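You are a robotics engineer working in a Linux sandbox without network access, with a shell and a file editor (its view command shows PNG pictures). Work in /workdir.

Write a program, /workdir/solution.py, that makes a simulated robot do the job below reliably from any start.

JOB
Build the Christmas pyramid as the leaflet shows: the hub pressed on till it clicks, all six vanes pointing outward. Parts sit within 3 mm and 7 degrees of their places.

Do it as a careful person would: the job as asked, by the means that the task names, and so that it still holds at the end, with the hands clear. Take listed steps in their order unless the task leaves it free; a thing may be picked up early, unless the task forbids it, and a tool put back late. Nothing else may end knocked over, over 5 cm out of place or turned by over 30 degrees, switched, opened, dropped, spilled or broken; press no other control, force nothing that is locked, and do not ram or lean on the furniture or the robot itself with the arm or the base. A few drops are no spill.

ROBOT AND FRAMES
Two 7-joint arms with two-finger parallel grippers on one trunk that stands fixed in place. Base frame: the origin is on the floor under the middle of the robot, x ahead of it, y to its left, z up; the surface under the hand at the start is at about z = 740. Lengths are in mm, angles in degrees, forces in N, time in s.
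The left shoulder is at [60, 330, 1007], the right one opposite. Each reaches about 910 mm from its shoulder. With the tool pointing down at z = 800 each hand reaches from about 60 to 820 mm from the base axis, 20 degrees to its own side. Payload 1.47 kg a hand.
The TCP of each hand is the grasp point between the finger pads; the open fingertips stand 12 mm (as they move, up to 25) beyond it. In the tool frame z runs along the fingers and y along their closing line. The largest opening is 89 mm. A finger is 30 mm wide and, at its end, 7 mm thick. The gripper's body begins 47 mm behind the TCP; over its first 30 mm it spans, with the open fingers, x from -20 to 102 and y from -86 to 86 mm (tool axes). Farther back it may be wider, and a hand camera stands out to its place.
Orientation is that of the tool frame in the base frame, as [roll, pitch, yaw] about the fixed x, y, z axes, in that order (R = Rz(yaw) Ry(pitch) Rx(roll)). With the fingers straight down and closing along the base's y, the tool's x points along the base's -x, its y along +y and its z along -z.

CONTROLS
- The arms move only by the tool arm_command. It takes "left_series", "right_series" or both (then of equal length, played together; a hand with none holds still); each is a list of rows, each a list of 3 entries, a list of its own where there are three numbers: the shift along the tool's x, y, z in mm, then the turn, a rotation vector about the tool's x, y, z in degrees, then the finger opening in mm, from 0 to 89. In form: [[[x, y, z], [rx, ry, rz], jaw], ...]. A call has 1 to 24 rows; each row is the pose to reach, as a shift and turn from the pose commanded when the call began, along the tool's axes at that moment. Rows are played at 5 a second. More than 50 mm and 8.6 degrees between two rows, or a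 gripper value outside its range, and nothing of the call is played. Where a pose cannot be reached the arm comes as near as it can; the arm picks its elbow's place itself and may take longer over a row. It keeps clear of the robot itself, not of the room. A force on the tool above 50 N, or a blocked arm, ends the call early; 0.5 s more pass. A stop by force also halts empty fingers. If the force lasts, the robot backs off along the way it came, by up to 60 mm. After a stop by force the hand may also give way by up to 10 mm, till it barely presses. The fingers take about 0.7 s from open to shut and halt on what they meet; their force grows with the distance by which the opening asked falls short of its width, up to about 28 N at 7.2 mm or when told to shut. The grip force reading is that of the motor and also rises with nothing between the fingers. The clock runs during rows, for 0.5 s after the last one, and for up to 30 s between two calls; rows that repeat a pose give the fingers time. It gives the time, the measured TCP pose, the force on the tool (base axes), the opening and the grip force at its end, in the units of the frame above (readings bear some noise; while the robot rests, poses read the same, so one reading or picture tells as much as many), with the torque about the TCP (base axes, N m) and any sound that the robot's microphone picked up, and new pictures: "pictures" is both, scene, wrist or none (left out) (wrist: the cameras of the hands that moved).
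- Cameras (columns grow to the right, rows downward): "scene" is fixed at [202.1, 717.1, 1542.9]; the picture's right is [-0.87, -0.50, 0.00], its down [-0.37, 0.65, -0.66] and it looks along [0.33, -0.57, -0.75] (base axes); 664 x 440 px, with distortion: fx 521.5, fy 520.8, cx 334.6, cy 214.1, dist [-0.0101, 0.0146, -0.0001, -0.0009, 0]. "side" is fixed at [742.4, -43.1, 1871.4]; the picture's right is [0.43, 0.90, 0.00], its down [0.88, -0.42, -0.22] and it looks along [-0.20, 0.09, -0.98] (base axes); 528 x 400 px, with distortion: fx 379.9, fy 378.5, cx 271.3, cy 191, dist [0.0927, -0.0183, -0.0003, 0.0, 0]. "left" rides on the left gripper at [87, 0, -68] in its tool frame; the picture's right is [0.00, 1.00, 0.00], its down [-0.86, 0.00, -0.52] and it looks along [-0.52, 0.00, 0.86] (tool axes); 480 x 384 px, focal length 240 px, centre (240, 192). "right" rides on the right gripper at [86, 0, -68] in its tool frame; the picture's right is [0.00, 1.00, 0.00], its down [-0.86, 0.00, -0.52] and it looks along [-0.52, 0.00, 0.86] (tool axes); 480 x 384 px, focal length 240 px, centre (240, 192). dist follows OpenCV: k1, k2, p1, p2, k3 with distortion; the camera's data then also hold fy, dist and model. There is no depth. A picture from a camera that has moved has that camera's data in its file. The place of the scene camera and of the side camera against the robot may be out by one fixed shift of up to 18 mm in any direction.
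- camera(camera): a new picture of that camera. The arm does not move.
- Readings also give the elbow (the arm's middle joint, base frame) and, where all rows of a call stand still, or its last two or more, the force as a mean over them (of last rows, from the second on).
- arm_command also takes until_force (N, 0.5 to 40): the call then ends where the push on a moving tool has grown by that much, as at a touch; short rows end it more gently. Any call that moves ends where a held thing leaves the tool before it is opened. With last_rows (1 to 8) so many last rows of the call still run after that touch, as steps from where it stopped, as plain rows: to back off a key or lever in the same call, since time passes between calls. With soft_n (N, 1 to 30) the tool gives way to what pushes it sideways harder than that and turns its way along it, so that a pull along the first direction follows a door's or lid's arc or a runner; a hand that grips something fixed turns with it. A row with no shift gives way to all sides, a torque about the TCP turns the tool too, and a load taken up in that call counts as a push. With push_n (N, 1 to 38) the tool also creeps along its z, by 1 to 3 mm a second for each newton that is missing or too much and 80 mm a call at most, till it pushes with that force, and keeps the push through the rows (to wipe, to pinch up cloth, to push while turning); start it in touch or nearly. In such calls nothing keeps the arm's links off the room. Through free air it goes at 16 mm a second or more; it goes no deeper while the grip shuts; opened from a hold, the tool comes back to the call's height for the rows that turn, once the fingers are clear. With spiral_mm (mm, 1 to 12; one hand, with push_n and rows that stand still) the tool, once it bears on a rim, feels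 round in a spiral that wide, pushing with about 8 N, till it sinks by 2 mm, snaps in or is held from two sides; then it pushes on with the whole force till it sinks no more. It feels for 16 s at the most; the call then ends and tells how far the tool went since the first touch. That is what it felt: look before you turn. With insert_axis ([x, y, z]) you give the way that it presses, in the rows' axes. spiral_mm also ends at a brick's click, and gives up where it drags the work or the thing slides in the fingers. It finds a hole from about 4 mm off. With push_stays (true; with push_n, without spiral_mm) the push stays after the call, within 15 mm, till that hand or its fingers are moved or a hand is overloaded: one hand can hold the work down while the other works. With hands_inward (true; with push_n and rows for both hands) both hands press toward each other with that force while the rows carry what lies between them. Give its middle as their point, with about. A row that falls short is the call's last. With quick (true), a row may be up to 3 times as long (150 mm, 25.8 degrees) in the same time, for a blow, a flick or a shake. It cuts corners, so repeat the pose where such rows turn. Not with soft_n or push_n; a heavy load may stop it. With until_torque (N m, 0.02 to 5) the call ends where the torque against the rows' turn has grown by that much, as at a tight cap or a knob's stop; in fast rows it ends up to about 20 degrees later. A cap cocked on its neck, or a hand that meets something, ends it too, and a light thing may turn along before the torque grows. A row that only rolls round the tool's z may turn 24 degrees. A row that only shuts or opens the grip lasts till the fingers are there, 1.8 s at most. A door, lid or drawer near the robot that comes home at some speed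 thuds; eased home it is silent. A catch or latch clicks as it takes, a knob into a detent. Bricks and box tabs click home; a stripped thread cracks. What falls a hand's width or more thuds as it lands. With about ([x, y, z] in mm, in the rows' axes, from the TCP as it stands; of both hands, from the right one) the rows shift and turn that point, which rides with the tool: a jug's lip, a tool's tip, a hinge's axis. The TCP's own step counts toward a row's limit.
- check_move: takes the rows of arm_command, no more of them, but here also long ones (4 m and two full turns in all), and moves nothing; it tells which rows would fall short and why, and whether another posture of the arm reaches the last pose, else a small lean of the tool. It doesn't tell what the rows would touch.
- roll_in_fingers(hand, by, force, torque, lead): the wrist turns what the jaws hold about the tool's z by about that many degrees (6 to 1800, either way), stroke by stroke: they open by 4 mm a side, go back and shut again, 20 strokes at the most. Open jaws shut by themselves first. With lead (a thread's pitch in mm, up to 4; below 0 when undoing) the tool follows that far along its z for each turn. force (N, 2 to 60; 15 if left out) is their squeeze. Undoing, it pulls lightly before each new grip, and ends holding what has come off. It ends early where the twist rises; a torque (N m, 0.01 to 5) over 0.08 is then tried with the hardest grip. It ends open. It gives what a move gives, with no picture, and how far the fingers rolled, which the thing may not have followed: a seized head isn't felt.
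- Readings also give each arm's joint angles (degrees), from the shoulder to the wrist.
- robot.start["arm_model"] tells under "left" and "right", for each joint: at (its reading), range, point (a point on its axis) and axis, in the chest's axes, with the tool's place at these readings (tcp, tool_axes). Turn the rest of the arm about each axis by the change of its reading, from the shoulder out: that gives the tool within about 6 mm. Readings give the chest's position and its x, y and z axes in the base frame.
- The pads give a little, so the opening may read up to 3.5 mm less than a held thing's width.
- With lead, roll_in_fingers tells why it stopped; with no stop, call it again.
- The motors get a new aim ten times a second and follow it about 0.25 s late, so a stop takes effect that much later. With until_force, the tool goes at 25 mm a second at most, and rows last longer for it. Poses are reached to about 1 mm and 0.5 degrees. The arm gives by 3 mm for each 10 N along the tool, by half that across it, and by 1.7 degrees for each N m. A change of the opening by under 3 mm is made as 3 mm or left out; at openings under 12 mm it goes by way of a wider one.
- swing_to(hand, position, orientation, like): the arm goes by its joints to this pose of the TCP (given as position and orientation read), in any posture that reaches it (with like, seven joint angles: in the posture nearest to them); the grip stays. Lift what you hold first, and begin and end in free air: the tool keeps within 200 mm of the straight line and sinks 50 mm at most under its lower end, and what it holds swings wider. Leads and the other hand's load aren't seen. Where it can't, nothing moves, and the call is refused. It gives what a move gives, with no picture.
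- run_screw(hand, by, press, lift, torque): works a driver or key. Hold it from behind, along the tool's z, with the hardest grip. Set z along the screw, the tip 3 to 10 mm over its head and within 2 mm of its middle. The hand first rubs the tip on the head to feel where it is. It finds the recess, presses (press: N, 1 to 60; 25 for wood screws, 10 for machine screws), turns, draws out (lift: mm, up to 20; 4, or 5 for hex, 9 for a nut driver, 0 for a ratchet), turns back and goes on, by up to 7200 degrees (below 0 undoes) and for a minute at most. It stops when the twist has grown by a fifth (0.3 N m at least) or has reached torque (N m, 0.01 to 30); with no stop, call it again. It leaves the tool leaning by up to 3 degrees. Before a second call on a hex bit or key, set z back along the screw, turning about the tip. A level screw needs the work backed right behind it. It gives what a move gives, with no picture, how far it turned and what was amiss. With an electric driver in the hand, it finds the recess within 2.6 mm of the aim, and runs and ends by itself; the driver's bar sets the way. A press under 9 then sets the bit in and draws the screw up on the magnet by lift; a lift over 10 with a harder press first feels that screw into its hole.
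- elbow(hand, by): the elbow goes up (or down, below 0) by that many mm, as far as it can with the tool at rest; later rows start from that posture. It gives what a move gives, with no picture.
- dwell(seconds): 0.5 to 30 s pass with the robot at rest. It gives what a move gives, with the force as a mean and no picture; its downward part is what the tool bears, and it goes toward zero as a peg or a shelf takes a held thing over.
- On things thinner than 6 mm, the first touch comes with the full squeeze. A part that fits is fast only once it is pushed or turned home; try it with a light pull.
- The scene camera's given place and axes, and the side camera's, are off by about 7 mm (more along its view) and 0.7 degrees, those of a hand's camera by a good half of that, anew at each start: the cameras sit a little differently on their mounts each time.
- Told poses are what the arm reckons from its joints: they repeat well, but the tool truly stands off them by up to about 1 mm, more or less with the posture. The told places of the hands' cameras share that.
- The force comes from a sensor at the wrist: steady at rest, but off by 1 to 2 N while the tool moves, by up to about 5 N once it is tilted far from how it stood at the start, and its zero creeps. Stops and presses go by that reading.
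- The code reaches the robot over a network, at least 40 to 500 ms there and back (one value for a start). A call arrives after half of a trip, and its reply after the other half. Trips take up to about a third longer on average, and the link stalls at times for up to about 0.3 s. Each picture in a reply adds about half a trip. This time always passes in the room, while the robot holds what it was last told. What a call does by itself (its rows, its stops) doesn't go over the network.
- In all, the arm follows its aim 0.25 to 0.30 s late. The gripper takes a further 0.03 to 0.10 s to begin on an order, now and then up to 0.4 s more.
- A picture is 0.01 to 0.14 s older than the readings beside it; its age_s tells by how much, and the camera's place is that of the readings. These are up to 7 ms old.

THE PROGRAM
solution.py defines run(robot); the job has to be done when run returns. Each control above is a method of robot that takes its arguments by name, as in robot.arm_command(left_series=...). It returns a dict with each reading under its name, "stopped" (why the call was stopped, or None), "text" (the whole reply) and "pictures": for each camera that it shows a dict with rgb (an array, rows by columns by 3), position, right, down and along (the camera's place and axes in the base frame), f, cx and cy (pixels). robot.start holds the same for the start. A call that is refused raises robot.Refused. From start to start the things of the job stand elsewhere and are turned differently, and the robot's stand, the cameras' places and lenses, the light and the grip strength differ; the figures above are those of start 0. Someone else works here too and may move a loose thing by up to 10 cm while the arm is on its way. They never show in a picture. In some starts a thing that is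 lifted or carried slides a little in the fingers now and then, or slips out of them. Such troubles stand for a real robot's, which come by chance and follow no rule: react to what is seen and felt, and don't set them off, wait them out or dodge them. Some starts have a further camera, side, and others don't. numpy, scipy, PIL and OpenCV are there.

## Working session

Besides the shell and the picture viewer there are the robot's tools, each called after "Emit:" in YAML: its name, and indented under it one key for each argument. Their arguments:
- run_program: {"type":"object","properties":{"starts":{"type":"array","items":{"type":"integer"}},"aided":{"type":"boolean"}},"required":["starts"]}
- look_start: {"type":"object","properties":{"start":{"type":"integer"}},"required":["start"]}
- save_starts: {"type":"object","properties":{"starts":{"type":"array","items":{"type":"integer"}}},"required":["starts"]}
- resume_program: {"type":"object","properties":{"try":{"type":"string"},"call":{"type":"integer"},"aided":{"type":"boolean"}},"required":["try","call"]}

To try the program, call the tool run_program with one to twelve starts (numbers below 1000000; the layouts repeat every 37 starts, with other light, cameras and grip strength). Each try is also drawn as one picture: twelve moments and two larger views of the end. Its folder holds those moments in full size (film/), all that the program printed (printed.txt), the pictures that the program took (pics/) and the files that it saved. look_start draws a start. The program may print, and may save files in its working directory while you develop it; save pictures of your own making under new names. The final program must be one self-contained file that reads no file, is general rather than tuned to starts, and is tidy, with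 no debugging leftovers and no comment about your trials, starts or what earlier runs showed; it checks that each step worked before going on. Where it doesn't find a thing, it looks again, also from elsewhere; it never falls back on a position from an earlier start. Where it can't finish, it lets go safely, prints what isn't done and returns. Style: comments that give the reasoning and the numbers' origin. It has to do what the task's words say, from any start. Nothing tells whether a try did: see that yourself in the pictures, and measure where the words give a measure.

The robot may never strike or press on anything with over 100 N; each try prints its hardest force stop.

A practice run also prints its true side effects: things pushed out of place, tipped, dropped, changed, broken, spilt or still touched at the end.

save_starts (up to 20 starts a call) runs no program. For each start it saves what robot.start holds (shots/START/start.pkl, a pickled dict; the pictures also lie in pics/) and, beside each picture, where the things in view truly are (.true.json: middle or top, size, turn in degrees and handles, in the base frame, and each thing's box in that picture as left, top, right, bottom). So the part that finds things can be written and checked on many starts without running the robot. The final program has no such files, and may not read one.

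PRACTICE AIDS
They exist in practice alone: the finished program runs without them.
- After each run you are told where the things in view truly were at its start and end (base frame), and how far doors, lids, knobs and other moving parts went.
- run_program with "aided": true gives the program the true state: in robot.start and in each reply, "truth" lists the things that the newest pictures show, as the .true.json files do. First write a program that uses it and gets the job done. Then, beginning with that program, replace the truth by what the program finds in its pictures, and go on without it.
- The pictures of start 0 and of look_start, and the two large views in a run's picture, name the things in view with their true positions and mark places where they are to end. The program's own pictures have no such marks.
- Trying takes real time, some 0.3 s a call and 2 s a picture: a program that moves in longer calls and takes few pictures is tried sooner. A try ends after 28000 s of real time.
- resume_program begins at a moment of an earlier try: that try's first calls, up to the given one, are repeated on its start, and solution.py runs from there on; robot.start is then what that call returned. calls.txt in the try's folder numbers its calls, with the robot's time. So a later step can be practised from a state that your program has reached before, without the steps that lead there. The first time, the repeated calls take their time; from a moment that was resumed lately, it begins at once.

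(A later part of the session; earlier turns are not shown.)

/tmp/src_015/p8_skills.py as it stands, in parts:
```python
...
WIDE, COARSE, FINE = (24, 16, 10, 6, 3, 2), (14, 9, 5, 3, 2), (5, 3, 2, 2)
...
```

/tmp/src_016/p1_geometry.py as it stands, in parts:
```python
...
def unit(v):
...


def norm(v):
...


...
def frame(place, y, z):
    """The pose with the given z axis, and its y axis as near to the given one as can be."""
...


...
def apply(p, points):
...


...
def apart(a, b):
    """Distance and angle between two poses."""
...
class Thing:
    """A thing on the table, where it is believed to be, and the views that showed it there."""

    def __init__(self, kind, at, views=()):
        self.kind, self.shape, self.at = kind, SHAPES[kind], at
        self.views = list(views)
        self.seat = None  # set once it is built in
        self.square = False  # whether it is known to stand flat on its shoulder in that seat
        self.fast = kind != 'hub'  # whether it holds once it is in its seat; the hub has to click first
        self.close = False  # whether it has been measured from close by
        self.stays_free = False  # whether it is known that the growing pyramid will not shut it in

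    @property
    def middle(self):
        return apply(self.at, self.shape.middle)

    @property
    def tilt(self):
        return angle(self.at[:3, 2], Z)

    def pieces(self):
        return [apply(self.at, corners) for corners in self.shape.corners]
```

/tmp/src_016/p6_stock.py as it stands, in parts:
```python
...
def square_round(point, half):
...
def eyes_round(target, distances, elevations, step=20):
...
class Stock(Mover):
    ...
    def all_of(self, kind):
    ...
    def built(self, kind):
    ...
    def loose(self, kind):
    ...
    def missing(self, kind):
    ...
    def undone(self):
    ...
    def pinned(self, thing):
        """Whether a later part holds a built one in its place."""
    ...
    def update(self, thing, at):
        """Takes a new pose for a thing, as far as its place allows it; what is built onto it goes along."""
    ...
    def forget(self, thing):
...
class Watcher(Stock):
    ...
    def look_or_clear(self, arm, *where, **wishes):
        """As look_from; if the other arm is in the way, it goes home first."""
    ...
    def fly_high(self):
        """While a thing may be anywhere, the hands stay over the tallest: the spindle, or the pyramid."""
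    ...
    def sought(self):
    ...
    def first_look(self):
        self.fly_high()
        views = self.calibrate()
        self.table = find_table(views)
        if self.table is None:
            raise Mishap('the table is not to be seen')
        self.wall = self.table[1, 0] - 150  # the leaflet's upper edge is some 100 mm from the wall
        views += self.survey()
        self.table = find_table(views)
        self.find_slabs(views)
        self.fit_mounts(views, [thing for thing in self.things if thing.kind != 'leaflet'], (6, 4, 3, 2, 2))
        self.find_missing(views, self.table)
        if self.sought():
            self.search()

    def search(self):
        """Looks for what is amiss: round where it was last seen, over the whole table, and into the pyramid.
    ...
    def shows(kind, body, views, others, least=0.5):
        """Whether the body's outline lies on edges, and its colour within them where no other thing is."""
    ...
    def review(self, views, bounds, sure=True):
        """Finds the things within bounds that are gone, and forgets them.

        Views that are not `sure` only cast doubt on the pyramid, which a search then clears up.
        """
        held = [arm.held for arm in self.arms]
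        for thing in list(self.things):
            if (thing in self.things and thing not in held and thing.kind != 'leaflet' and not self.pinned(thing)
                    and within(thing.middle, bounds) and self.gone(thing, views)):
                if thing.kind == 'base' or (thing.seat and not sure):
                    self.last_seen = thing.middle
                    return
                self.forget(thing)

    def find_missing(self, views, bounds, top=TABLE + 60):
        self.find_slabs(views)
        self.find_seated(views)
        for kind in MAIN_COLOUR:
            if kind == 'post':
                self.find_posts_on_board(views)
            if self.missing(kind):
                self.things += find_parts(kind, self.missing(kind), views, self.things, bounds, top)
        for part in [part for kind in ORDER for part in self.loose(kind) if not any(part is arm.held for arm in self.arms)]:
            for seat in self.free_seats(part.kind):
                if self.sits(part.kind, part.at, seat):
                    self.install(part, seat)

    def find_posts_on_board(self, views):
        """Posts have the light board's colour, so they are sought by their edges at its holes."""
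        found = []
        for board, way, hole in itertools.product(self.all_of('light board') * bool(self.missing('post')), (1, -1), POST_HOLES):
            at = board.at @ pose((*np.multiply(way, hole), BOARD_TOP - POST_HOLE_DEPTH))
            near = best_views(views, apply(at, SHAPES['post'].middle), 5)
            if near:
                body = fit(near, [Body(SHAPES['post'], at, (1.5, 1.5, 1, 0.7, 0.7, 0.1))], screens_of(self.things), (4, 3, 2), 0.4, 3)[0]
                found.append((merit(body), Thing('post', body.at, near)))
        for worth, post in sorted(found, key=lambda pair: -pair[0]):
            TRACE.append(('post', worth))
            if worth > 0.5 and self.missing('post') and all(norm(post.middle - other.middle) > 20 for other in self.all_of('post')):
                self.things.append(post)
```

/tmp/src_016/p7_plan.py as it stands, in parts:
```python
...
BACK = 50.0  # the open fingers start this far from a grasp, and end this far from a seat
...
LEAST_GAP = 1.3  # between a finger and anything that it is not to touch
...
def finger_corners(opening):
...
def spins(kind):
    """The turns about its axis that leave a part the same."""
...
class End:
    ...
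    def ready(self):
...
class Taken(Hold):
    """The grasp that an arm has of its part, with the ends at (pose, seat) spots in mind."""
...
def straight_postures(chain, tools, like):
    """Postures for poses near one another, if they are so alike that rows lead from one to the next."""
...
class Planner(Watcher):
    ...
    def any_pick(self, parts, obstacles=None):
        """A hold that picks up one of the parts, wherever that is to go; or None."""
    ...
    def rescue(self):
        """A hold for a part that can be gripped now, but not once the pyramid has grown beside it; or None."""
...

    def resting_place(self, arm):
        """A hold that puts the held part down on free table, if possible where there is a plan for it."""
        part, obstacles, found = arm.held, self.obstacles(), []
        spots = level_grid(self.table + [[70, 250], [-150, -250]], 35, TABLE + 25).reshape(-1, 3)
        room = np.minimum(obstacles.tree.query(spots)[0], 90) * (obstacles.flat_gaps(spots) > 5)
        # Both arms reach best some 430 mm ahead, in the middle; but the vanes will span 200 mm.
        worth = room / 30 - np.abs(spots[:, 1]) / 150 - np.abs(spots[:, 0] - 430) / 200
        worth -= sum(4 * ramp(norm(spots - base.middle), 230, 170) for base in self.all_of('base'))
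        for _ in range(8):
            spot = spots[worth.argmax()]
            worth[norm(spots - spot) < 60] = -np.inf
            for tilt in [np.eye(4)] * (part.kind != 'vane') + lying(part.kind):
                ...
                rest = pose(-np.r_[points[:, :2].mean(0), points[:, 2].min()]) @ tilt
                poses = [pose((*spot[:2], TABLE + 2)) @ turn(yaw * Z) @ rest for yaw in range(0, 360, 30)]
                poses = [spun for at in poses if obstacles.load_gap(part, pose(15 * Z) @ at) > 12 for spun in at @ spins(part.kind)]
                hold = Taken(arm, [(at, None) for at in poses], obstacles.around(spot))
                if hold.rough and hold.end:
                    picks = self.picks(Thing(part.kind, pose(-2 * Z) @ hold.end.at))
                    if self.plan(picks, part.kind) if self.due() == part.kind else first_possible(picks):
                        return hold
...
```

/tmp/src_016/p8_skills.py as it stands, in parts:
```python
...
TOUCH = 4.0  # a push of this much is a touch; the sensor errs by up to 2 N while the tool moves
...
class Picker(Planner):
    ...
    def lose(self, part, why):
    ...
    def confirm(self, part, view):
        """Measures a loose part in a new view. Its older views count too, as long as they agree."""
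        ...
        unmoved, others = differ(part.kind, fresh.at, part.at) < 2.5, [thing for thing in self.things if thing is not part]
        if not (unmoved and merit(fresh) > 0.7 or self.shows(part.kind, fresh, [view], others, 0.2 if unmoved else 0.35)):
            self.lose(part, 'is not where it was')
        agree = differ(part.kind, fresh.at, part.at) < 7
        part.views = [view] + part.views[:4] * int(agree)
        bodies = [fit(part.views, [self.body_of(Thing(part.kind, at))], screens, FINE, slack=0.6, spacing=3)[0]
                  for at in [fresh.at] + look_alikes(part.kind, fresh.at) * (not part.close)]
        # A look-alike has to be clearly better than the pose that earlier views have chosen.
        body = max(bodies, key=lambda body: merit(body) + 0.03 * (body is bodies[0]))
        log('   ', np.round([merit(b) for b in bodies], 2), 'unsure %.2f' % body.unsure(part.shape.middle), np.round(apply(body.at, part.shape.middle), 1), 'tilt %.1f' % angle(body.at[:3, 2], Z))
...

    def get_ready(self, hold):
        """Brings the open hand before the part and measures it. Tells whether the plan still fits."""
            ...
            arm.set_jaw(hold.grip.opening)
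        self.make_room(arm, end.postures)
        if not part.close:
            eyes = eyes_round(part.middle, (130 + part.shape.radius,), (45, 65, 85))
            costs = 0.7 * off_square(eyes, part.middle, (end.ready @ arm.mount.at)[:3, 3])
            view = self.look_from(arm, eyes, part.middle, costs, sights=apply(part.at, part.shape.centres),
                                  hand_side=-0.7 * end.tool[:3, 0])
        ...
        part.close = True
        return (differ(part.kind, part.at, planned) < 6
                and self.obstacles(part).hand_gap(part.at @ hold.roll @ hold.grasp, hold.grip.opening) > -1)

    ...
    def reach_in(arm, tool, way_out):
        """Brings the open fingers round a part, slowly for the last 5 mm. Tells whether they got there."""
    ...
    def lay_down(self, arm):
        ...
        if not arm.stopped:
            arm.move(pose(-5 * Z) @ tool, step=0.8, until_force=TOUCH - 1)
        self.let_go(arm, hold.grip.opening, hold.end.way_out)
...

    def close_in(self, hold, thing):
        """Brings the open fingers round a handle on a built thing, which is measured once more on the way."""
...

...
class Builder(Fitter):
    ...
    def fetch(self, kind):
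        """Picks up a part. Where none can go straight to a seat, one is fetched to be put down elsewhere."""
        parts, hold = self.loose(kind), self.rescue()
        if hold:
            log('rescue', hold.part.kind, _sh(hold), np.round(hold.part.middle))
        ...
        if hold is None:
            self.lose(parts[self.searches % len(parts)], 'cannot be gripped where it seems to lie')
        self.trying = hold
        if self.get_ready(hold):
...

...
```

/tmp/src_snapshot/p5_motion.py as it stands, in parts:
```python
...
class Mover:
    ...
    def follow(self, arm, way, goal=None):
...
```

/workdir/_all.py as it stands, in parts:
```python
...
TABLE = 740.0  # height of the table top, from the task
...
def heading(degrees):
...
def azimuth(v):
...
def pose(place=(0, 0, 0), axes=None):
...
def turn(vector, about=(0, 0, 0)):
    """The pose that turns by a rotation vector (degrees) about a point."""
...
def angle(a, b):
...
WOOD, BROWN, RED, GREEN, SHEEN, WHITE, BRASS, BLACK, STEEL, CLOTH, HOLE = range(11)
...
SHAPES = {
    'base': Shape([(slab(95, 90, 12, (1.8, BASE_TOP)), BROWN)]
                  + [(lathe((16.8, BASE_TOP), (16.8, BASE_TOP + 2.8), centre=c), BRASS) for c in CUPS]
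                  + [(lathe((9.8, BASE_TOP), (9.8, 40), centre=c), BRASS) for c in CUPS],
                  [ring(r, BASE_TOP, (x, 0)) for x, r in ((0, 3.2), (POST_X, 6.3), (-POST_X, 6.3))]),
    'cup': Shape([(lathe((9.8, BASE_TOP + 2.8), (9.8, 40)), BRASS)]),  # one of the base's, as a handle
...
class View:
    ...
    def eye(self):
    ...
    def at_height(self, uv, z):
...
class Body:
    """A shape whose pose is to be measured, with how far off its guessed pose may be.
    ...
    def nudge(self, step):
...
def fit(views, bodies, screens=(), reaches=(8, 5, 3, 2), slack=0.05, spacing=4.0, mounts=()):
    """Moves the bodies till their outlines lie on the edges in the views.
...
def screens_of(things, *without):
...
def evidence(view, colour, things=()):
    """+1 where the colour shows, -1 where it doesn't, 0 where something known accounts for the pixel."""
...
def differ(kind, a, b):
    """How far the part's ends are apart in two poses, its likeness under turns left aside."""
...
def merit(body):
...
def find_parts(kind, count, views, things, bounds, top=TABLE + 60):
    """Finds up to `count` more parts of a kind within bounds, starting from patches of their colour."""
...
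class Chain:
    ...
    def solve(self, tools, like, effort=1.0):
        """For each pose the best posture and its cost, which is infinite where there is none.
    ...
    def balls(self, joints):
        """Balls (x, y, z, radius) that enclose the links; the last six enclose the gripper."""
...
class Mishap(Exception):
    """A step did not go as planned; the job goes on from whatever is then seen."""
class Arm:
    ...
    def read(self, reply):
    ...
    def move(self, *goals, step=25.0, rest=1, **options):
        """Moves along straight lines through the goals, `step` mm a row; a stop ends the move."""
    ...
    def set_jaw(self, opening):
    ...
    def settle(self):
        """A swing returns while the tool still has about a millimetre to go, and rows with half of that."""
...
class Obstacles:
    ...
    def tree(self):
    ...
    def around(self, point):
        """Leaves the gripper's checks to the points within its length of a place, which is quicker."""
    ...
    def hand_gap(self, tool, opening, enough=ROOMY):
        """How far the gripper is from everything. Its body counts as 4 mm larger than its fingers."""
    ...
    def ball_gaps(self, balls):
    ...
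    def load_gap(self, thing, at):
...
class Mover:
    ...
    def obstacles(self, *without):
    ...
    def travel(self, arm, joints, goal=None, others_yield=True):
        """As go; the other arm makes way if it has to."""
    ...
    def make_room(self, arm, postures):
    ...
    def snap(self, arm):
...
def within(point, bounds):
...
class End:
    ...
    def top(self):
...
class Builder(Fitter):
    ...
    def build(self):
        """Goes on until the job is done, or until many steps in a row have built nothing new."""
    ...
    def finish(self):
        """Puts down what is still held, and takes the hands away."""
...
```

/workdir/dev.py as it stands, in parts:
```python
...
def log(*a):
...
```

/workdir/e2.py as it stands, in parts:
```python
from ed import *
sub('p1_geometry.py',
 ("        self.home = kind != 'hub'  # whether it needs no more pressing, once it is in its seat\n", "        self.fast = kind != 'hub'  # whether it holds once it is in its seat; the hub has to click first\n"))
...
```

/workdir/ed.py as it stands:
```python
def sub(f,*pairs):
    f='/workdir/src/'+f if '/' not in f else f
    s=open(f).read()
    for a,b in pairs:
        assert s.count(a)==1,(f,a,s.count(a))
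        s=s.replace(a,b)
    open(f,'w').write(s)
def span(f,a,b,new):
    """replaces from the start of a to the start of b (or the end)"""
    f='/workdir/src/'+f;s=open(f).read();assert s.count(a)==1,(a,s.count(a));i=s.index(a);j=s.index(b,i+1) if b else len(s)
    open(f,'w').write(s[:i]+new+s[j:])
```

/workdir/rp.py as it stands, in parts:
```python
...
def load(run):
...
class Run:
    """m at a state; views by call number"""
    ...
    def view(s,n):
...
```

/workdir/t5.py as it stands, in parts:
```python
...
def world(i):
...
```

View /workdir/v/a.png

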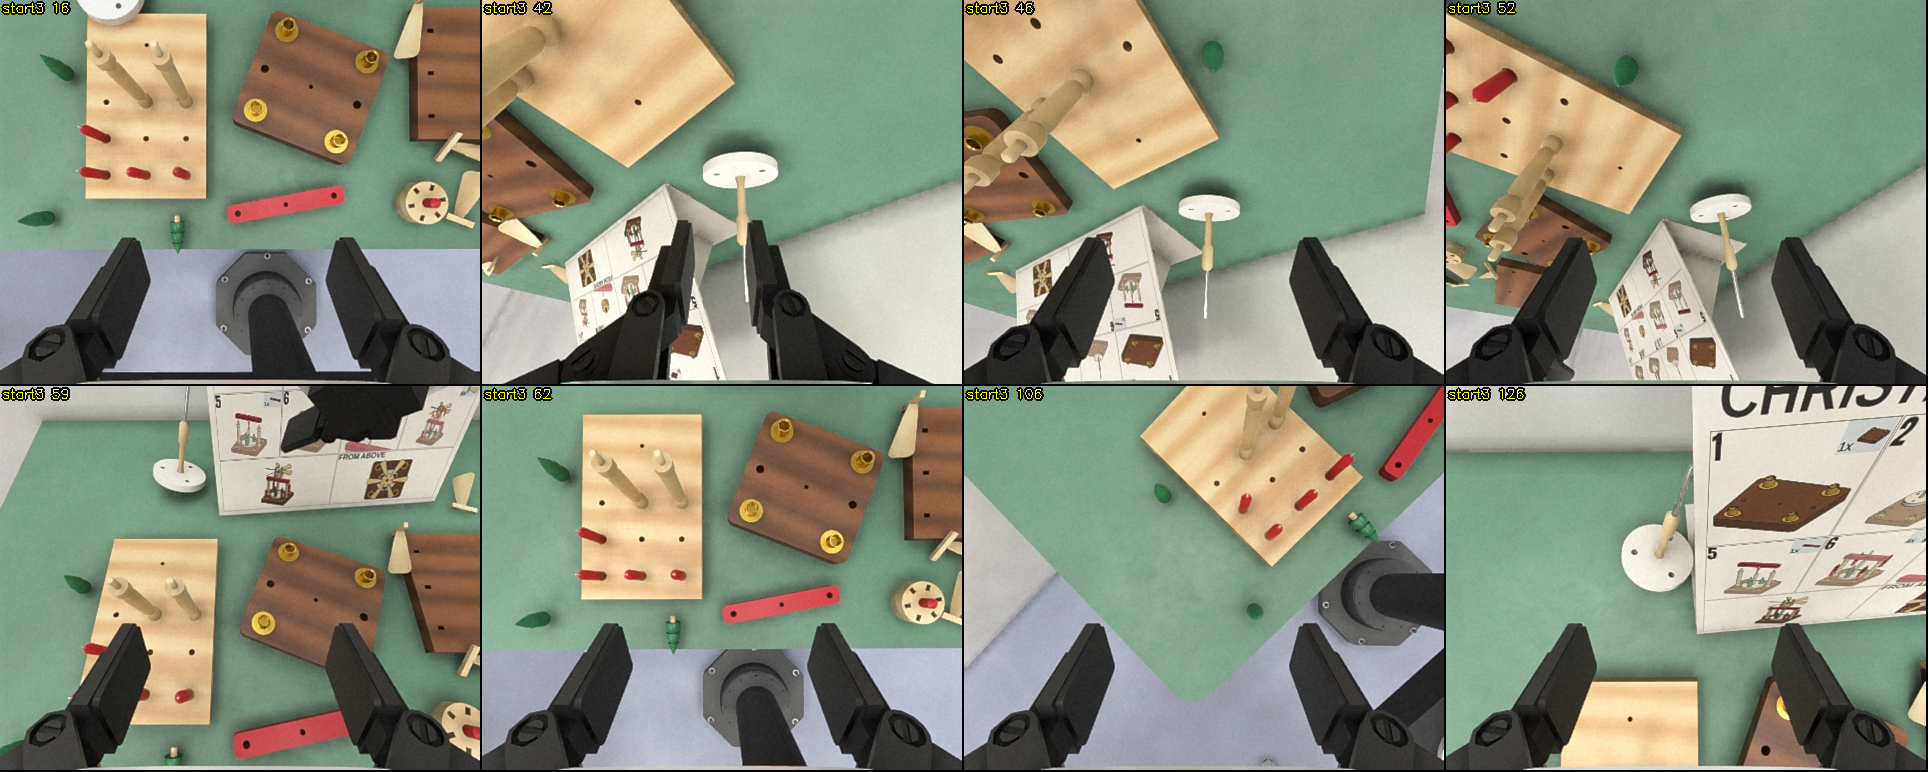

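```bash
cd /workdir && cat > q1.py <<'EOF'
from rp import *
for run in sys.argv[1:]:
    R=Run(run);m=R.at(R.st[0]['n']);rec=R.rec;t=0
    things=[x for x in m.things if x.kind!='spindle']
    for n,(name,k,r,_) in enumerate(rec[:140]):
        if isinstance(r,dict): t=r.get('t',t)
        if name!='camera' or n<8: continue
        v=R.view(n)
        # single view: constrain to rest on the table
        ev=evidence(v,WHITE,things)
        lab,cnt=ndimage.label(ndimage.binary_opening(ev>0.3,np.ones((5,5))))
        best=None
        for c in range(1,cnt+1):
            yy,xx=np.nonzero(lab==c)
            if len(xx)<250 or len(xx)>12000: continue
            p=v.at_height(np.array([xx.mean(),yy.mean()]),TABLE+28)
            if not within(p,m.table): continue
            G=[]
            for tilt,az in [(0,0)]+[(25,a) for a in range(0,360,30)]:
                at=turn(tilt*np.cross(Z,heading(az)));at[:3,3]=p-at[:3,2]*28.5;at[2,3]=TABLE
                G.append(fit([v],[Body(SHAPES['spindle'],at,(8,8,.3,6,6,10),pose())],screens_of(things),(10,6,3,2),spacing=4)[0])
            b=max(G,key=merit)
            if best is None or merit(b)>merit(best): best=b
        if best is not None and merit(best)>0.5: print(run[4:],n,'t %.0f'%t,'m %.2f'%merit(best),'tip',np.round(best.at[:3,3]),'tilt %.0f az %.0f'%(angle(best.at[:3,2],Z),azimuth(best.at[:3,2])))
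EOF
export OMP_NUM_THREADS=1 OPENBLAS_NUM_THREADS=1; python q1.py 016_start3 016_start30; ls runs | grep -E "start(25|62|30)"
```

```text
start3 8 t 6 m 0.88 tip [788. 310. 740.] tilt 0 az 167
start3 9 t 6 m 0.90 tip [794. 318. 736.] tilt 1 az -155
start3 13 t 15 m 0.89 tip [789. 315. 735.] tilt 3 az -107
start3 19 t 23 m 0.89 tip [792. 310. 736.] tilt 1 az 175
start3 23 t 30 m 0.76 tip [790. 310. 733.] tilt 1 az -95
start3 42 t 82 m 0.82 tip [852. 286. 733.] tilt 22 az -33
start3 46 t 87 m 0.74 tip [863. 279. 733.] tilt 22 az -35
start3 49 t 92 m 0.92 tip [864. 278. 740.] tilt 24 az -37
start3 52 t 96 m 0.72 tip [877. 265. 732.] tilt 22 az -37
start3 55 t 99 m 0.91 tip [874. 270. 740.] tilt 24 az -39
start3 59 t 109 m 0.85 tip [896. 256. 737.] tilt 23 az -44
start3 65 t 117 m 0.72 tip [913. 244. 731.] tilt 24 az -46
start3 69 t 124 m 0.55 tip [915. 235. 732.] tilt 27 az -45
start3 85 t 147 m 0.62 tip [934. 245. 730.] tilt 26 az -46
start3 95 t 162 m 0.84 tip [933. 234. 736.] tilt 24 az -43
start3 99 t 170 m 0.92 tip [919. 231. 740.] tilt 24 az -42
start3 103 t 177 m 0.88 tip [920. 230. 741.] tilt 24 az -42
start3 126 t 210 m 0.83 tip [920. 231. 736.] tilt 23 az -44
start3 129 t 214 m 0.83 tip [922. 227. 734.] tilt 24 az -42
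start3 139 t 228 m 0.86 tip [920. 228. 735.] tilt 23 az -41
start30 8 t 5 m 0.87 tip [735. 410. 734.] tilt 23 az 62
start30 19 t 20 m 0.58 tip [745. 430. 736.] tilt 25 az 62
start30 23 t 28 m 0.94 tip [750. 445. 740.] tilt 23 az 62
start30 68 t 122 m 0.65 tip [804. 548. 740.] tilt 25 az 62
start30 72 t 126 m 0.94 tip [804. 551. 740.] tilt 24 az 62
start30 75 t 130 m 0.93 tip [804. 550. 743.] tilt 25 az 62
start30 78 t 133 m 0.93 tip [804. 550. 743.] tilt 25 az 62
007_start62
016_start30
```

```bash
cd /workdir && grep -h MISHAP runs/0{08,09,10,11,12,13,14,15,16}*/log.txt | grep -v "cannot be gripped\|can be gripped" | cut -d' ' -f3- | cut -c1-60 | sort | uniq -c | sort -rn | head -30; ls -d runs/* | awk -F_ '{print $1}' | uniq -c | tr '\n' ' '; export OMP_NUM_THREADS=1 OPENBLAS_NUM_THREADS=1; python q1.py 007_start62;  python raw.py 016_start30 23 72 78 156 160 290 294 297
```

```text
     25 the spindle is not to be found
     22 the bar does not find its hole
     14 the fir is not to be found
      7 the right arm was stopped on its way: stopped (right hand): 
      7 the hub is not to be found
      6 the fir is not where it was
      6 something is no longer where it was
      5 the hub is not in its seat
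      5 the fir is not in its seat
      4 the spindle is not where it was
      4 the right arm finds no clear way
      4 the left arm finds no clear way
      4 the fir has slid in the fingers
      3 the post is not where it was
      3 the hub has slid in the fingers
      3 the candle has slid in the fingers
      2 the post has slid in the fingers
      2 the bar has slid in the fingers
      1 the post is not in its seat
      1 the left arm was stopped on its way: stopped (left hand): th
      1 the fir does not find its hole
      1 the fir could not be brought to a seat as it was held
      1 the candle could not be brought to a seat as it was held
      1 the bar is not where it was
      1 the bar has slipped out of the fingers
      1 runs/003       1 runs/004       2 runs/005      12 runs/006      12 runs/007       1 runs/008       3 runs/009       2 runs/010       2 runs/011       3 runs/012       6 runs/013       4 runs/014       4 runs/015      10 runs/016 grep: runs/008*/log.txt: No such file or directory
Traceback (most recent call last):
  File "/workdir/q1.py", line 3, in <module>
    R=Run(run);m=R.at(R.st[0]['n']);rec=R.rec;t=0
  File "/workdir/rp.py", line 41, in __init__
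    s.rec=load(run);s.st=states(run);s.m=Builder(Fake(unpack(s.rec[0][2])));s.at(s.st[0]['n'])
                         ~~~~~~^^^^^
  File "/workdir/rp.py", line 33, in states
    out=[];f=open(f'/workdir/runs/{run}/states.pkl','rb')
             ~~~~^^^^^^^^^^^^^^^^^^^^^^^^^^^^^^^^^^^^^^^^
FileNotFoundError: [Errno 2] No such file or directory: '/workdir/runs/007_start62/states.pkl'
```

View /workdir/v/a.png

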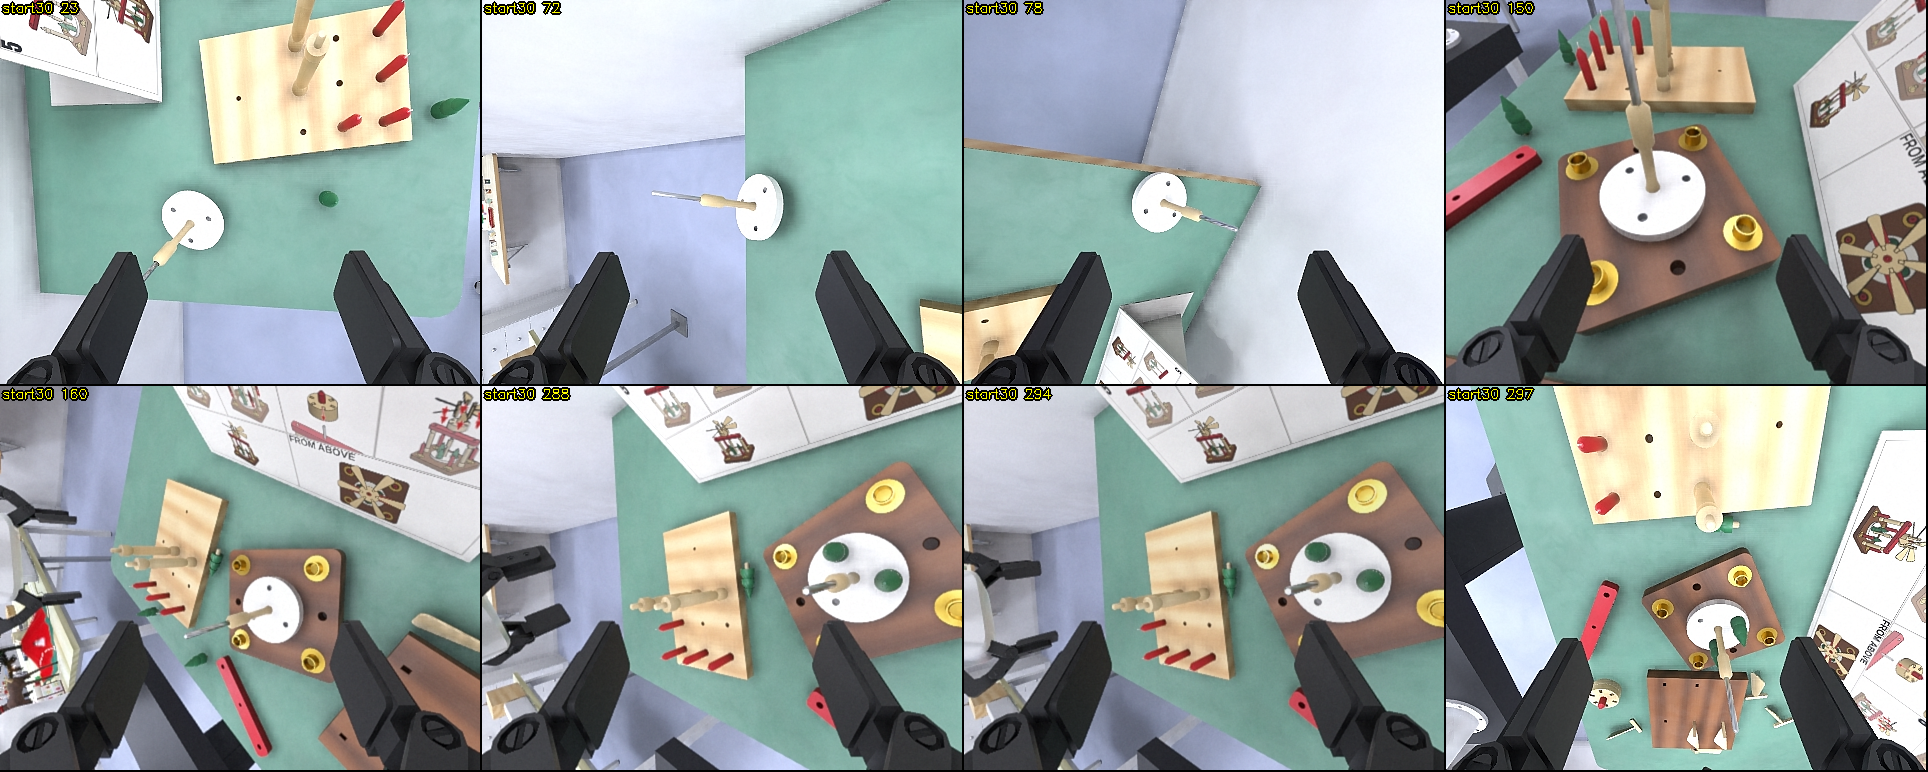

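```bash
cd /workdir && cat fake.py | tail -n +6; grep -n "\] \* (\|\] \* bool\|\] \* int\|) \* (\|) \* bool\|) \* self\.\| \* (not\|\] \* (" src/p[1-8]*.py | grep -v "^src/p4\|np\.\(outer\|sin\)" | cut -c1-170; grep -l "spindle is not where" runs/*/log.txt
```

```text
    def T(s,a): return pose(s.state[a+'_position'],Rotation.from_euler('xyz',s.state[a+'_orientation'],degrees=True).as_matrix())
    def set(s,a,T,like):
        q,c=s.ch[a].solve(T,like,30)
        if not np.isfinite(c[0]): print('FAKE: unreachable',a,T[:3,3])
        s.state[a+'_position']=T[:3,3].tolist();s.state[a+'_orientation']=Rotation.from_matrix(T[:3,:3]).as_euler('xyz',degrees=True).tolist();s.state[a+'_joint angles']=q[0].tolist()
    def swing_to(s,hand,position,orientation,like):
        s.t+=max(1.4,np.abs(np.array(like)-s.state[hand+'_joint angles']).max()/45)+.5;s.n+=1
        s.set(hand,pose(position,Rotation.from_euler('xyz',orientation,degrees=True).as_matrix()),like)
        if s.verbose: print('swing',hand,np.round(position),np.round(like))
        return dict(s.state)
    def arm_command(s,**k):
        for a in('left','right'):
            if a+'_series' in k:
                r=k[a+'_series'][-1];s.set(a,s.T(a)@pose(r[0],turn(r[1])[:3,:3]),s.state[a+'_joint angles']);s.state[a+'_width']=r[2];s.t+=len(k[a+'_series'])/5+.8
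        s.n+=1
        return dict(s.state)
    def camera(s,camera): s.t+=2;s.n+=1;return dict(pictures={camera:s.start['pictures'][camera]})
src/p3_vision.py:123:    points = a[edge] + share[:, None] * (b - a)[edge]
src/p3_vision.py:157:    fits = (0.1 + 0.9 * inside) * (1 - 0.6 * outside)
src/p3_vision.py:168:    worth = fits * ramp(contrast, 0.015, 0.07) * (1 + contrast) * ((here >= before) & (here > after))
src/p3b_search.py:29:        seen = sample(image, uv, cv2.BORDER_CONSTANT) * (depth > 50)
src/p3b_search.py:139:        chosen.append(min(shown, key=lambda view: norm(view.eye - point) * (
src/p3b_search.py:193:    return [at @ turn(180 * X, shape.middle)] * int(at[2, 2] < 0.9)
src/p3b_search.py:255:            peaks[nearby] *= found[-1].shape.gaps(apply(inv(body.at), grids[nearby] * (1, 1, 0) + point * Z)).min(1) > 12
src/p5_motion.py:88:            heapq.heappush(queue, (more + (k != 1) * (60 + np.abs(nodes[k] - nodes[1]).max()), more, way + [k]))
src/p5_motion.py:98:        step = random.uniform(0, 0.4) * (home - branch[-1]) + random.uniform(3, 18) * random.normal(size=7) * (1, 1, 1, 1, 2, 2, 2)
src/p5_motion.py:171:            inward = unit((arm.chain.shoulder - tool[:3, 3]) * (1, 1, 0))
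src/p5_motion.py:181:                    and self.swing_is_clear(arm, first, last, barriers, [0] * (first is start) + [-1] * (last is goal)))
src/p5_motion.py:203:                refused += [np.array([arm.joints, leg])] * bool(attempt)
src/p6_stock.py:111:        upright_now = [part] * (part.kind in ('post', 'bar', 'hub') and part.tilt < 1.5) + self.built('spindle') * (part.kind == 'bar')
src/p6_stock.py:129:            off = (self.built('bar')[0].at - at)[:3, 3] * (X + Y)
src/p6_stock.py:263:        for base in self.all_of('base') * self.sought():
src/p6_stock.py:310:                best = max([best, *map(fitted, tips * (not top.square))], key=worth)
src/p6_stock.py:381:        for board, way, hole in itertools.product(self.all_of('light board') * bool(self.missing('post')), (1, -1), POST_HOLES):
src/p7_plan.py:303:            at = frame(at[:3, 3], np.cross(at[:3, 2], Z if part.tilt > 3 else at[:3, 3] * (1, 1, 0)), at[:3, 2])
src/p7_plan.py:494:        room = np.minimum(obstacles.tree.query(spots)[0], 90) * (obstacles.flat_gaps(spots) > 5)
src/p7_plan.py:501:            for tilt in [np.eye(4)] * (part.kind != 'vane') + lying(part.kind):
src/p8_skills.py:45:        part.views = [view] + part.views[:4] * int(agree)
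src/p8_skills.py:47:                  for at in [fresh.at] + look_alikes(part.kind, fresh.at) * (not part.close)]
src/p8_skills.py:358:        work.arm.shift((height - self.height(work)) * self.seat_pose(work.seat)[:3, 2], step=1.0, until_force=force)
src/p8_skills.py:385:        work.arm.shift(0.15 * (work.arm.force - work.rest_force) * (1, 1, 0))
src/p8_skills.py:430:        for force in (12, 18) * (kind != 'hub'):
runs/013_start4/log.txt
runs/014_start2/log.txt
runs/014_start5/log.txt
runs/016_start3/log.txt
```

```bash
cd /workdir && python - <<'EOF'
from ed import *
sub('p6_stock.py',('''        upright_now = [part] * (part.kind in ('post', 'bar', 'hub') and part.tilt < 1.5) + self.built('spindle') * (part.kind == 'bar')
        for thing in upright_now:
            thing.square = True
            self.update(thing, thing.at)
''','''        part.square = part.kind in ('post', 'bar', 'hub') and part.tilt < 1.5
        self.update(part, part.at)
        for spindle in self.built('spindle') if part.kind == 'bar' else ():
            spindle.square = True
            self.update(spindle, spindle.at)
'''),
("        for base in self.all_of('base') * self.sought():","        for base in self.all_of('base') if self.sought() else ():"),
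("map(fitted, tips * (not top.square))","map(fitted, [] if top.square else tips)"))
EOF
cat > smoke.py <<'EOF'
"""runs the whole control flow on a world with perfect vision and a kinematic robot"""
from t5 import *
import dev,traceback
def fit_(views,bodies,*a,**k):
    for b in bodies: b.support,b.length,b.covariance=0.95,600.,np.eye(6)*.01
    return bodies
dev.fit=fit_;dev.coloured=lambda *a,**k:1.;dev.find_parts=lambda *a,**k:[];dev.find_slab=lambda *a,**k:None
class Sim(Fake):
    clicks=True
    def arm_command(s,**k):
        r=super().arm_command(**k);m=s.m
        for a in m.arms:
            if a.side+'_series' in k and a.jaw==0: s.state[a.side+'_width']=(a.hold if a.held else m.trying).grip.width
        r=dict(s.state);f=sys._getframe(1);names=[]
        while f: names.append(f.f_code.co_name);f=f.f_back
        if 'press_home' in names and (s.clicks or 'tamp' in names): r['heard']='snap'
        return r
    def dwell(s,seconds): s.t+=seconds;s.n+=1;return dict(s.state)
def prepare(i):
    m=world(i);s=Sim(m.robot.start);s.m=m;m.robot=s
    for a in m.arms: a.robot=s;a.read(s.state)
    return m,s
if __name__=='__main__':
  for i in sys.argv[1:]:
    m,s=prepare(int(i.rstrip('tv')));s.clicks='t' not in i;t0=time.time();out=[]
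    dev.log=lambda *a:out.append(' '.join(map(str,a))) if 'v' in i or str(a[0]).strip() in('MISHAP','rescue','drag','tamp','lay_down at','search') else None
    dev.print=lambda *a:None
    try: done=m.build();m.finish()
    except Exception: traceback.print_exc();done='CRASH'
    print(i,done,m.undone(),'t %.0f cpu %.0f'%(s.t,time.time()-t0),'|'.join(x[:50] for x in out[:14]),flush=True)
EOF
export OMP_NUM_THREADS=1 OPENBLAS_NUM_THREADS=1; (timeout 560 python smoke.py 1 16 > /tmp/o1 2>&1 &) ; timeout 560 python smoke.py 2t 18 > /tmp/o2 2>&1; while pgrep -f smoke.py >/dev/null; do sleep 2; done; cat /tmp/o1 /tmp/o2
```

```text
1 False ['spindle', 'fir', 'post', 'bar', 'candle', 'hub', 'vane'] t 119 cpu 14 rescue vane rw9l-50t37(1.3,1.6) [873. -43. 751.]|MISHAP there is no room to put the vane down|MISHAP there is no room to put the vane down|MISHAP there is no room to put the vane down|MISHAP there is no room to put the vane down|MISHAP there is no room to put the vane down|MISHAP there is no room to put the vane down|MISHAP there is no room to put the vane down|MISHAP there is no room to put the vane down|MISHAP there is no room to put the vane down|MISHAP there is no room to put the vane down|MISHAP there is no room to put the vane down|MISHAP there is no room to put the vane down|MISHAP there is no room to put the vane down
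/workdir/_all.py:1331: UserWarning: Gimbal lock detected. Setting third angle to zero since it is not possible to uniquely determine all angles.
  self.sweep(arm, leg, goal if leg is way[-1] else None, 3 if attempt else 1)
/workdir/_all.py:1112: UserWarning: Gimbal lock detected. Setting third angle to zero since it is not possible to uniquely determine all angles.
  self.read(self.robot.swing_to(
/workdir/smoke.py:11: UserWarning: Gimbal lock detected. Setting third angle to zero since it is not possible to uniquely determine all angles.
  r=super().arm_command(**k);m=s.m
16 True [] t 1663 cpu 82 rescue vane rw9l-50t36(1.0,1.0) [810.  40. 750.]|  lay_down at [848.  51. 745.]|rescue vane rw9l50t36(1.6,1.0) [ 820. -100.  749.]|  lay_down at [ 426. -188.  745.]|MISHAP the vane cannot be gripped where it seems t|search ['vane'] [824.17  87.15 746.54]
2t True [] t 1524 cpu 360 tamp lw15l0t0(0.7,0.0)
18 True [] t 1697 cpu 86 rescue vane rw9l-130t44(1.2,2.0) [ 784. -121.  751|  lay_down at [433. -60. 745.]|drag [-45.   0.   0.] lw20l-30t30(0.2,0.8)|search [] [632.62  76.41 760.9 ]
```

```bash
cd /workdir && python - <<'EOF'
from rp import *
# time from the last picture before a pick to the pinch
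for run in ('016_start24','016_start26','016_start29','016_start30'):
    rec=load(run);out=[];t=0;last=None
    for n,(name,k,r,_) in enumerate(rec):
        if isinstance(r,dict) and 't' in r: t=r['t']
        if name=='camera': last=t;was=n
        if name=='arm_command' and any(s in k and k[s][-1][2]==0 for s in('left_series','right_series')) and n-was==4 and all(abs(x)<1e-6 for s in('left_series','right_series') if s in k for x in k[s][-1][0]): out.append(round(t-last,1))
    print(run,out)
print([k for k in rec[13][2]])
EOF
cat > e3.py <<'EOF'
from ed import *
sub('p1_geometry.py',('''    def pieces(self):''','''    @property
    def creeps(self):
        """A spindle that has tipped onto its platter's rim creeps the way that it leans, till it meets something."""
        return self.kind == 'spindle' and 12 < self.tilt < 40

    def pieces(self):'''))
sub('p6_stock.py',('''                self.things += find_parts(kind, self.missing(kind), views, self.things, bounds, top)
''','''                self.things += find_parts(kind, self.missing(kind), views, self.things, bounds, top)
            if kind == 'spindle':
                self.find_creeping(views, bounds)
'''),
('''    def find_posts_on_board(''','''    def find_creeping(self, views, bounds):
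        """Pictures of a creeping spindle do not agree, so it is sought in each alone, the newest first."""
        for view in views[::-1]:
            if self.missing('spindle'):
                self.things += [found for found in find_parts('spindle', 1, [view], self.things, bounds, TABLE + 45) if found.creeps]

    def find_posts_on_board('''),
("thing.kind != 'leaflet' and not self.pinned(thing)\n","thing.kind != 'leaflet' and not self.pinned(thing) and not thing.creeps\n"),
('''        self.find_missing(views, self.table)
        if self.sought():
            self.search()
''','''        self.find_missing(views, self.table)
        if self.sought() and not any(thing.creeps for thing in self.things):
            self.search()
'''))
sub('p7_plan.py',
('''                poses = [pose((*spot[:2], TABLE + 2)) @ turn(yaw * Z) @ rest for yaw in range(0, 360, 30)]
                poses = [spun for at in poses if obstacles.load_gap(part, pose(15 * Z) @ at) > 12 for spun in at @ spins(part.kind)]
                hold = Taken(arm, [(at, None) for at in poses], obstacles.around(spot))
                if hold.rough and hold.end:
                    picks = self.picks(Thing(part.kind, pose(-2 * Z) @ hold.end.at))
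''','''                poses = [pose((*spot[:2], TABLE)) @ turn(yaw * Z) @ rest for yaw in range(0, 360, 30)]
                poses = [spun for at in poses if obstacles.load_gap(part, pose(17 * Z) @ at) > 12 for spun in at @ spins(part.kind)]
                # Where the fingers stand out under a lying part, it has to fall the last few millimetres.
                for height in (2, 7, 14) if tilt[2, 2] < 0.9 else (2,):
                    hold = Taken(arm, [(pose(height * Z) @ at, None) for at in poses], obstacles.around(spot))
                    if hold.end:
                        break
                if hold.end:
                    picks = self.picks(Thing(part.kind, pose(-height * Z) @ hold.end.at))
'''),
('''    def resting_place(self, arm):''','''    def strokes(self, part):
        """Shifts that would leave a part with more room, the most promising first. They differ from search to search."""
        others, random, found = self.obstacles(part), np.random.default_rng(self.searches), []
        least = min(others.load_gap(part, pose(4 * Z) @ part.at), 2) - 1
        for far, way in itertools.product((35, 60, 100), range(0, 360, 15)):
            shift = far * heading(way)
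            there = part.middle + shift
            if (within(there, self.table + [[50], [-50]])
                    and all(others.load_gap(part, pose(share * shift + 4 * Z) @ part.at) > least for share in np.linspace(0, 1, 9))):
                room = min(others.tree.query(there + 8 * Z)[0], 70)
                found.append((0.2 * far - room + 0.1 * norm(there[:2] - (450, 0)) + random.uniform(0, 10), shift))
        return [shift for _, shift in sorted(found, key=lambda pair: pair[0])]

    def pusher(self, part, shift):
        """An arm, its tool poses (behind the part, and before that) and its postures to push the part with shut fingers."""
        way, across, points = unit(shift), np.cross(Z, unit(shift)), apply(part.at, part.shape.skin)
        floor = max(points[:, 2].min(), TABLE)
        points = points[points[:, 2] < floor + 16]
        tail, tools = points[points @ way < (points @ way).min() + 3].mean(0), []
        pointings = [-Z] + [np.sin(lean) * heading(a) - np.cos(lean) * Z for lean in np.radians((22, 45, 65)) for a in range(0, 360, 45)]
        for pointing, closing in itertools.product(pointings, (way, -way, across, -across)):
            tool = frame(0 * Z, closing, pointing)
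            corners = apply(tool, finger_corners(0))
            tips = corners[corners[:, 2] < corners[:, 2].min() + 12]
            place = ((tail @ way - (tips @ way).max() - 5) * way + (tail - tips.mean(0)) @ across * across + (floor + 2.5 - tips[:, 2].min()) * Z)
            tools += [pose(place + aside * across) @ tool for aside in (0, 6, -6)]
        others, everything, tools = self.obstacles(part).around(tail), self.obstacles().around(tail), np.array(tools)
        solved = [(cost + 2 * tool[2, 2], arm, tool, joints) for arm in self.arms
                  for tool, joints, cost in zip(tools, *arm.chain.solve(tools, arm.joints, 0.3)) if np.isfinite(cost)]
        for _, arm, tool, joints in sorted(solved, key=lambda entry: entry[0]):
            way_in = [tool @ pose(-back * Z) for back in (0, BACK, 8, 22)]
            onward = [pose(share * shift) @ tool for share in (0.2, 0.4, 0.6, 0.8, 1)] + [pose(shift) @ at for at in way_in[1:]]
            if all(everything.hand_gap(at, 0) > LEAST_GAP for at in way_in) and all(others.hand_gap(at, 0) > LEAST_GAP for at in onward):
                postures = straight_postures(arm.chain, way_in[:2] + onward[4:6], joints)
                if postures is not None and others.ball_gaps(arm.chain.balls(postures)[:, :-6]).min() > 0:
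                    return arm, way_in[:2], postures
        return None

    def resting_place(self, arm):'''))
sub('p8_skills.py',
('''        if not (unmoved and merit(fresh) > 0.7 or self.shows(part.kind, fresh, [view], others, 0.2 if unmoved else 0.35)):
            self.lose(part, 'is not where it was')
''','''        if not (unmoved and merit(fresh) > 0.7 or self.shows(part.kind, fresh, [view], others, 0.2 if unmoved else 0.35)):
            self.forget(part)
            if part.kind == 'spindle':
                # If it has tipped, there is no time for a search.
                self.find_creeping([view], np.clip(square_round(part.middle, 200), *self.table))
                self.last_seen = self.last_seen if self.missing('spindle') else None
            raise Mishap(f'the {part.kind} is not where it was')
'''),
('''    def get_ready(self, hold):''','''    def follow(self, part, arm, lead):
        """Measures a creeping spindle in two pictures, and takes the pose that it will have `lead` seconds later."""
        def fitted(view, at):
            return fit([view], [Body(part.shape, at, (6, 6, 6, 4, 4, 5))], screens_of(self.things, part), COARSE)[0]

        way, views, times = heading(azimuth(part.at[:3, 2])), [], []
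        arm.settle()
        for pause in (0.5, 2.0):
            times.append(self.robot.dwell(seconds=pause)['t'])
            views.append(self.snap(arm))
        guesses = [pose(far * way) @ part.at for far in range(-36, 40 if part.close else 170, 12)]
        first = max((fitted(views[0], at) for at in guesses), key=merit)
        second = fitted(views[1], first.at)
        speed = (second.at - first.at)[:3, 3] @ way / (times[1] - times[0])
        log('  follow %.2f %.2f speed %.2f' % (merit(first), merit(second), speed), np.round(second.at[:3, 3], 1), np.round(apart(part.at, second.at), 1), 't', times[1])
        if merit(second) < 0.5:
            self.lose(part, 'is not where it was')
        part.at = pose(np.clip(speed, 0, 2.5) * lead * way) @ second.at

    def waylay(self, hold):
        """As get_ready, for a creeping spindle: the plan is made for where it will be when the hand is there."""
        arm, part, end = hold.arm, hold.part, hold.end
        if not part.close:
            self.fly_high()
            eyes = eyes_round(part.middle, (260, 320, 380), (45, 65, 85))
            self.look_or_clear(arm, eyes, part.middle, norm(eyes - end.ready[:3, 3]) / 100)
            self.keep_over = None
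            self.follow(part, arm, lead=20)
            part.close = True
            return False
        self.travel(arm, end.postures[1], end.ready)
        self.follow(part, arm, lead=7)
        distance, degrees = apart(part.at, end.at)
        return distance < 30 and degrees < 20 and self.obstacles(part).hand_gap(part.at @ hold.grasp, hold.grip.opening) > -1

    def get_ready(self, hold):'''),
('''        self.make_room(arm, end.postures)
        if not part.close:
            eyes = eyes_round(part.middle, (130 +''','''        self.make_room(arm, end.postures)
        if part.creeps:
            return self.waylay(hold)
        if not part.close:
            eyes = eyes_round(part.middle, (130 +'''),
("        return (differ(part.kind, part.at, planned) < 6\n","        return (differ(part.kind, part.at, planned) < 6 and apart(part.at, planned)[1] < 20\n"),
("            arm.move(pose(-5 * Z) @ tool, step=0.8, until_force=TOUCH - 1)","            arm.shift((TABLE - 3 - apply(part.at, part.shape.points)[:, 2].min()) * Z, step=0.8, until_force=TOUCH - 1)"),
('''    def close_in(self, hold, thing):''','''    def nudge(self, part):
        """Pushes a part that cannot be gripped to where it has more room. It may roll, so it is sought again."""
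        for shift in self.strokes(part)[:25]:
            found = self.pusher(part, shift)
            if found:
                break
        else:
            self.lose(part, 'cannot be gripped where it seems to lie')
        (arm, (tool, ready), postures), planned = found, part.at
        log('nudge', part.kind, arm.side, np.round(shift), 'tilt %.0f' % angle(tool[:3, 2], -Z), np.round(part.middle))
        arm.set_jaw(0)
        self.make_room(arm, postures)
        self.travel(arm, postures[1], ready)
        self.confirm(part, self.snap(arm))
        if differ(part.kind, part.at, planned) < 3 and not self.any_pick([part]):
            if self.reach_in(arm, tool, -tool[:3, 2]):
                arm.shift(shift, step=2.5, until_force=TOUCH + 1)
                log('  pushed', np.round((arm.at - tool)[:3, 3]), np.round(arm.force, 1))
                part.at = pose((arm.at - tool)[:3, 3]) @ part.at
                arm.shift(-3 * unit(shift), step=2)
                arm.shift(-BACK * tool[:3, 2], step=8)
            self.forget(part)

    def close_in(self, hold, thing):'''),
("        parts, hold = self.loose(kind), self.rescue()\n","        parts = self.loose(kind)\n        hold = None if parts[0].creeps else self.rescue()\n"),
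('''            self.lose(parts[self.searches % len(parts)], 'cannot be gripped where it seems to lie')
''','''            self.nudge(parts[self.searches % len(parts)])
            return
'''))
EOF
python e3.py && cat > q2.py <<'EOF'
from smoke import *
R=Run('016_start30');m=R.at(276);f=m.loose('fir')[0];t0=time.time()
S=m.strokes(f);print(len(S),time.time()-t0)
for s in S[:8]:
    t0=time.time();p=m.pusher(f,s);print(np.round(s),p and (p[0].side,np.round(p[1][0][:3,2],2),np.round(p[1][0][:3,1],2)),'%.1f'%(time.time()-t0))
R=Run('016_start3');m=R.at(136);f=m.loose('spindle')[0]
S=m.strokes(f);print(len(S))
for s in S[:25]:
    p=m.pusher(f,s)
    if p: print(np.round(s),p and (p[0].side,np.round(p[1][0][:3,2],2),np.round(p[1][0][:3,1],2)))
for run,ns in(('016_start3',(42,46,49,52,55,59)),('016_start30',(8,13,19,23))):
    R=Run(run)
    for n in ns:
        m=R.at(R.st[0]['n']);m.things=[t for t in m.things if t.kind!='spindle'];t0=time.time();m.find_creeping([R.view(n)],m.table)
        print(run,n,[(np.round(t.at[:3,3]),round(t.tilt),round(azimuth(t.at[:3,2]))) for t in m.all_of('spindle')],'%.1f'%(time.time()-t0))
EOF
export OMP_NUM_THREADS=1 OPENBLAS_NUM_THREADS=1; python q2.py
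```

```text
016_start24 [8.5, 7.5, 7.9, 7.6, 7.8]
016_start26 [7.9, 6.7, 6.9, 6.9, 6.9]
016_start29 [8.1, 6.9, 7.0, 6.9, 8.1]
016_start30 [8.6, 6.8, 6.8, 7.0]
['stopped', 'text', 'taken', 'pictures']Traceback (most recent call last):
  File "/workdir/q2.py", line 2, in <module>
    R=Run('016_start30');m=R.at(276);f=m.loose('fir')[0];t0=time.time()
                                       ~~~~~~~~~~~~~~^^^
IndexError: list index out of range
```

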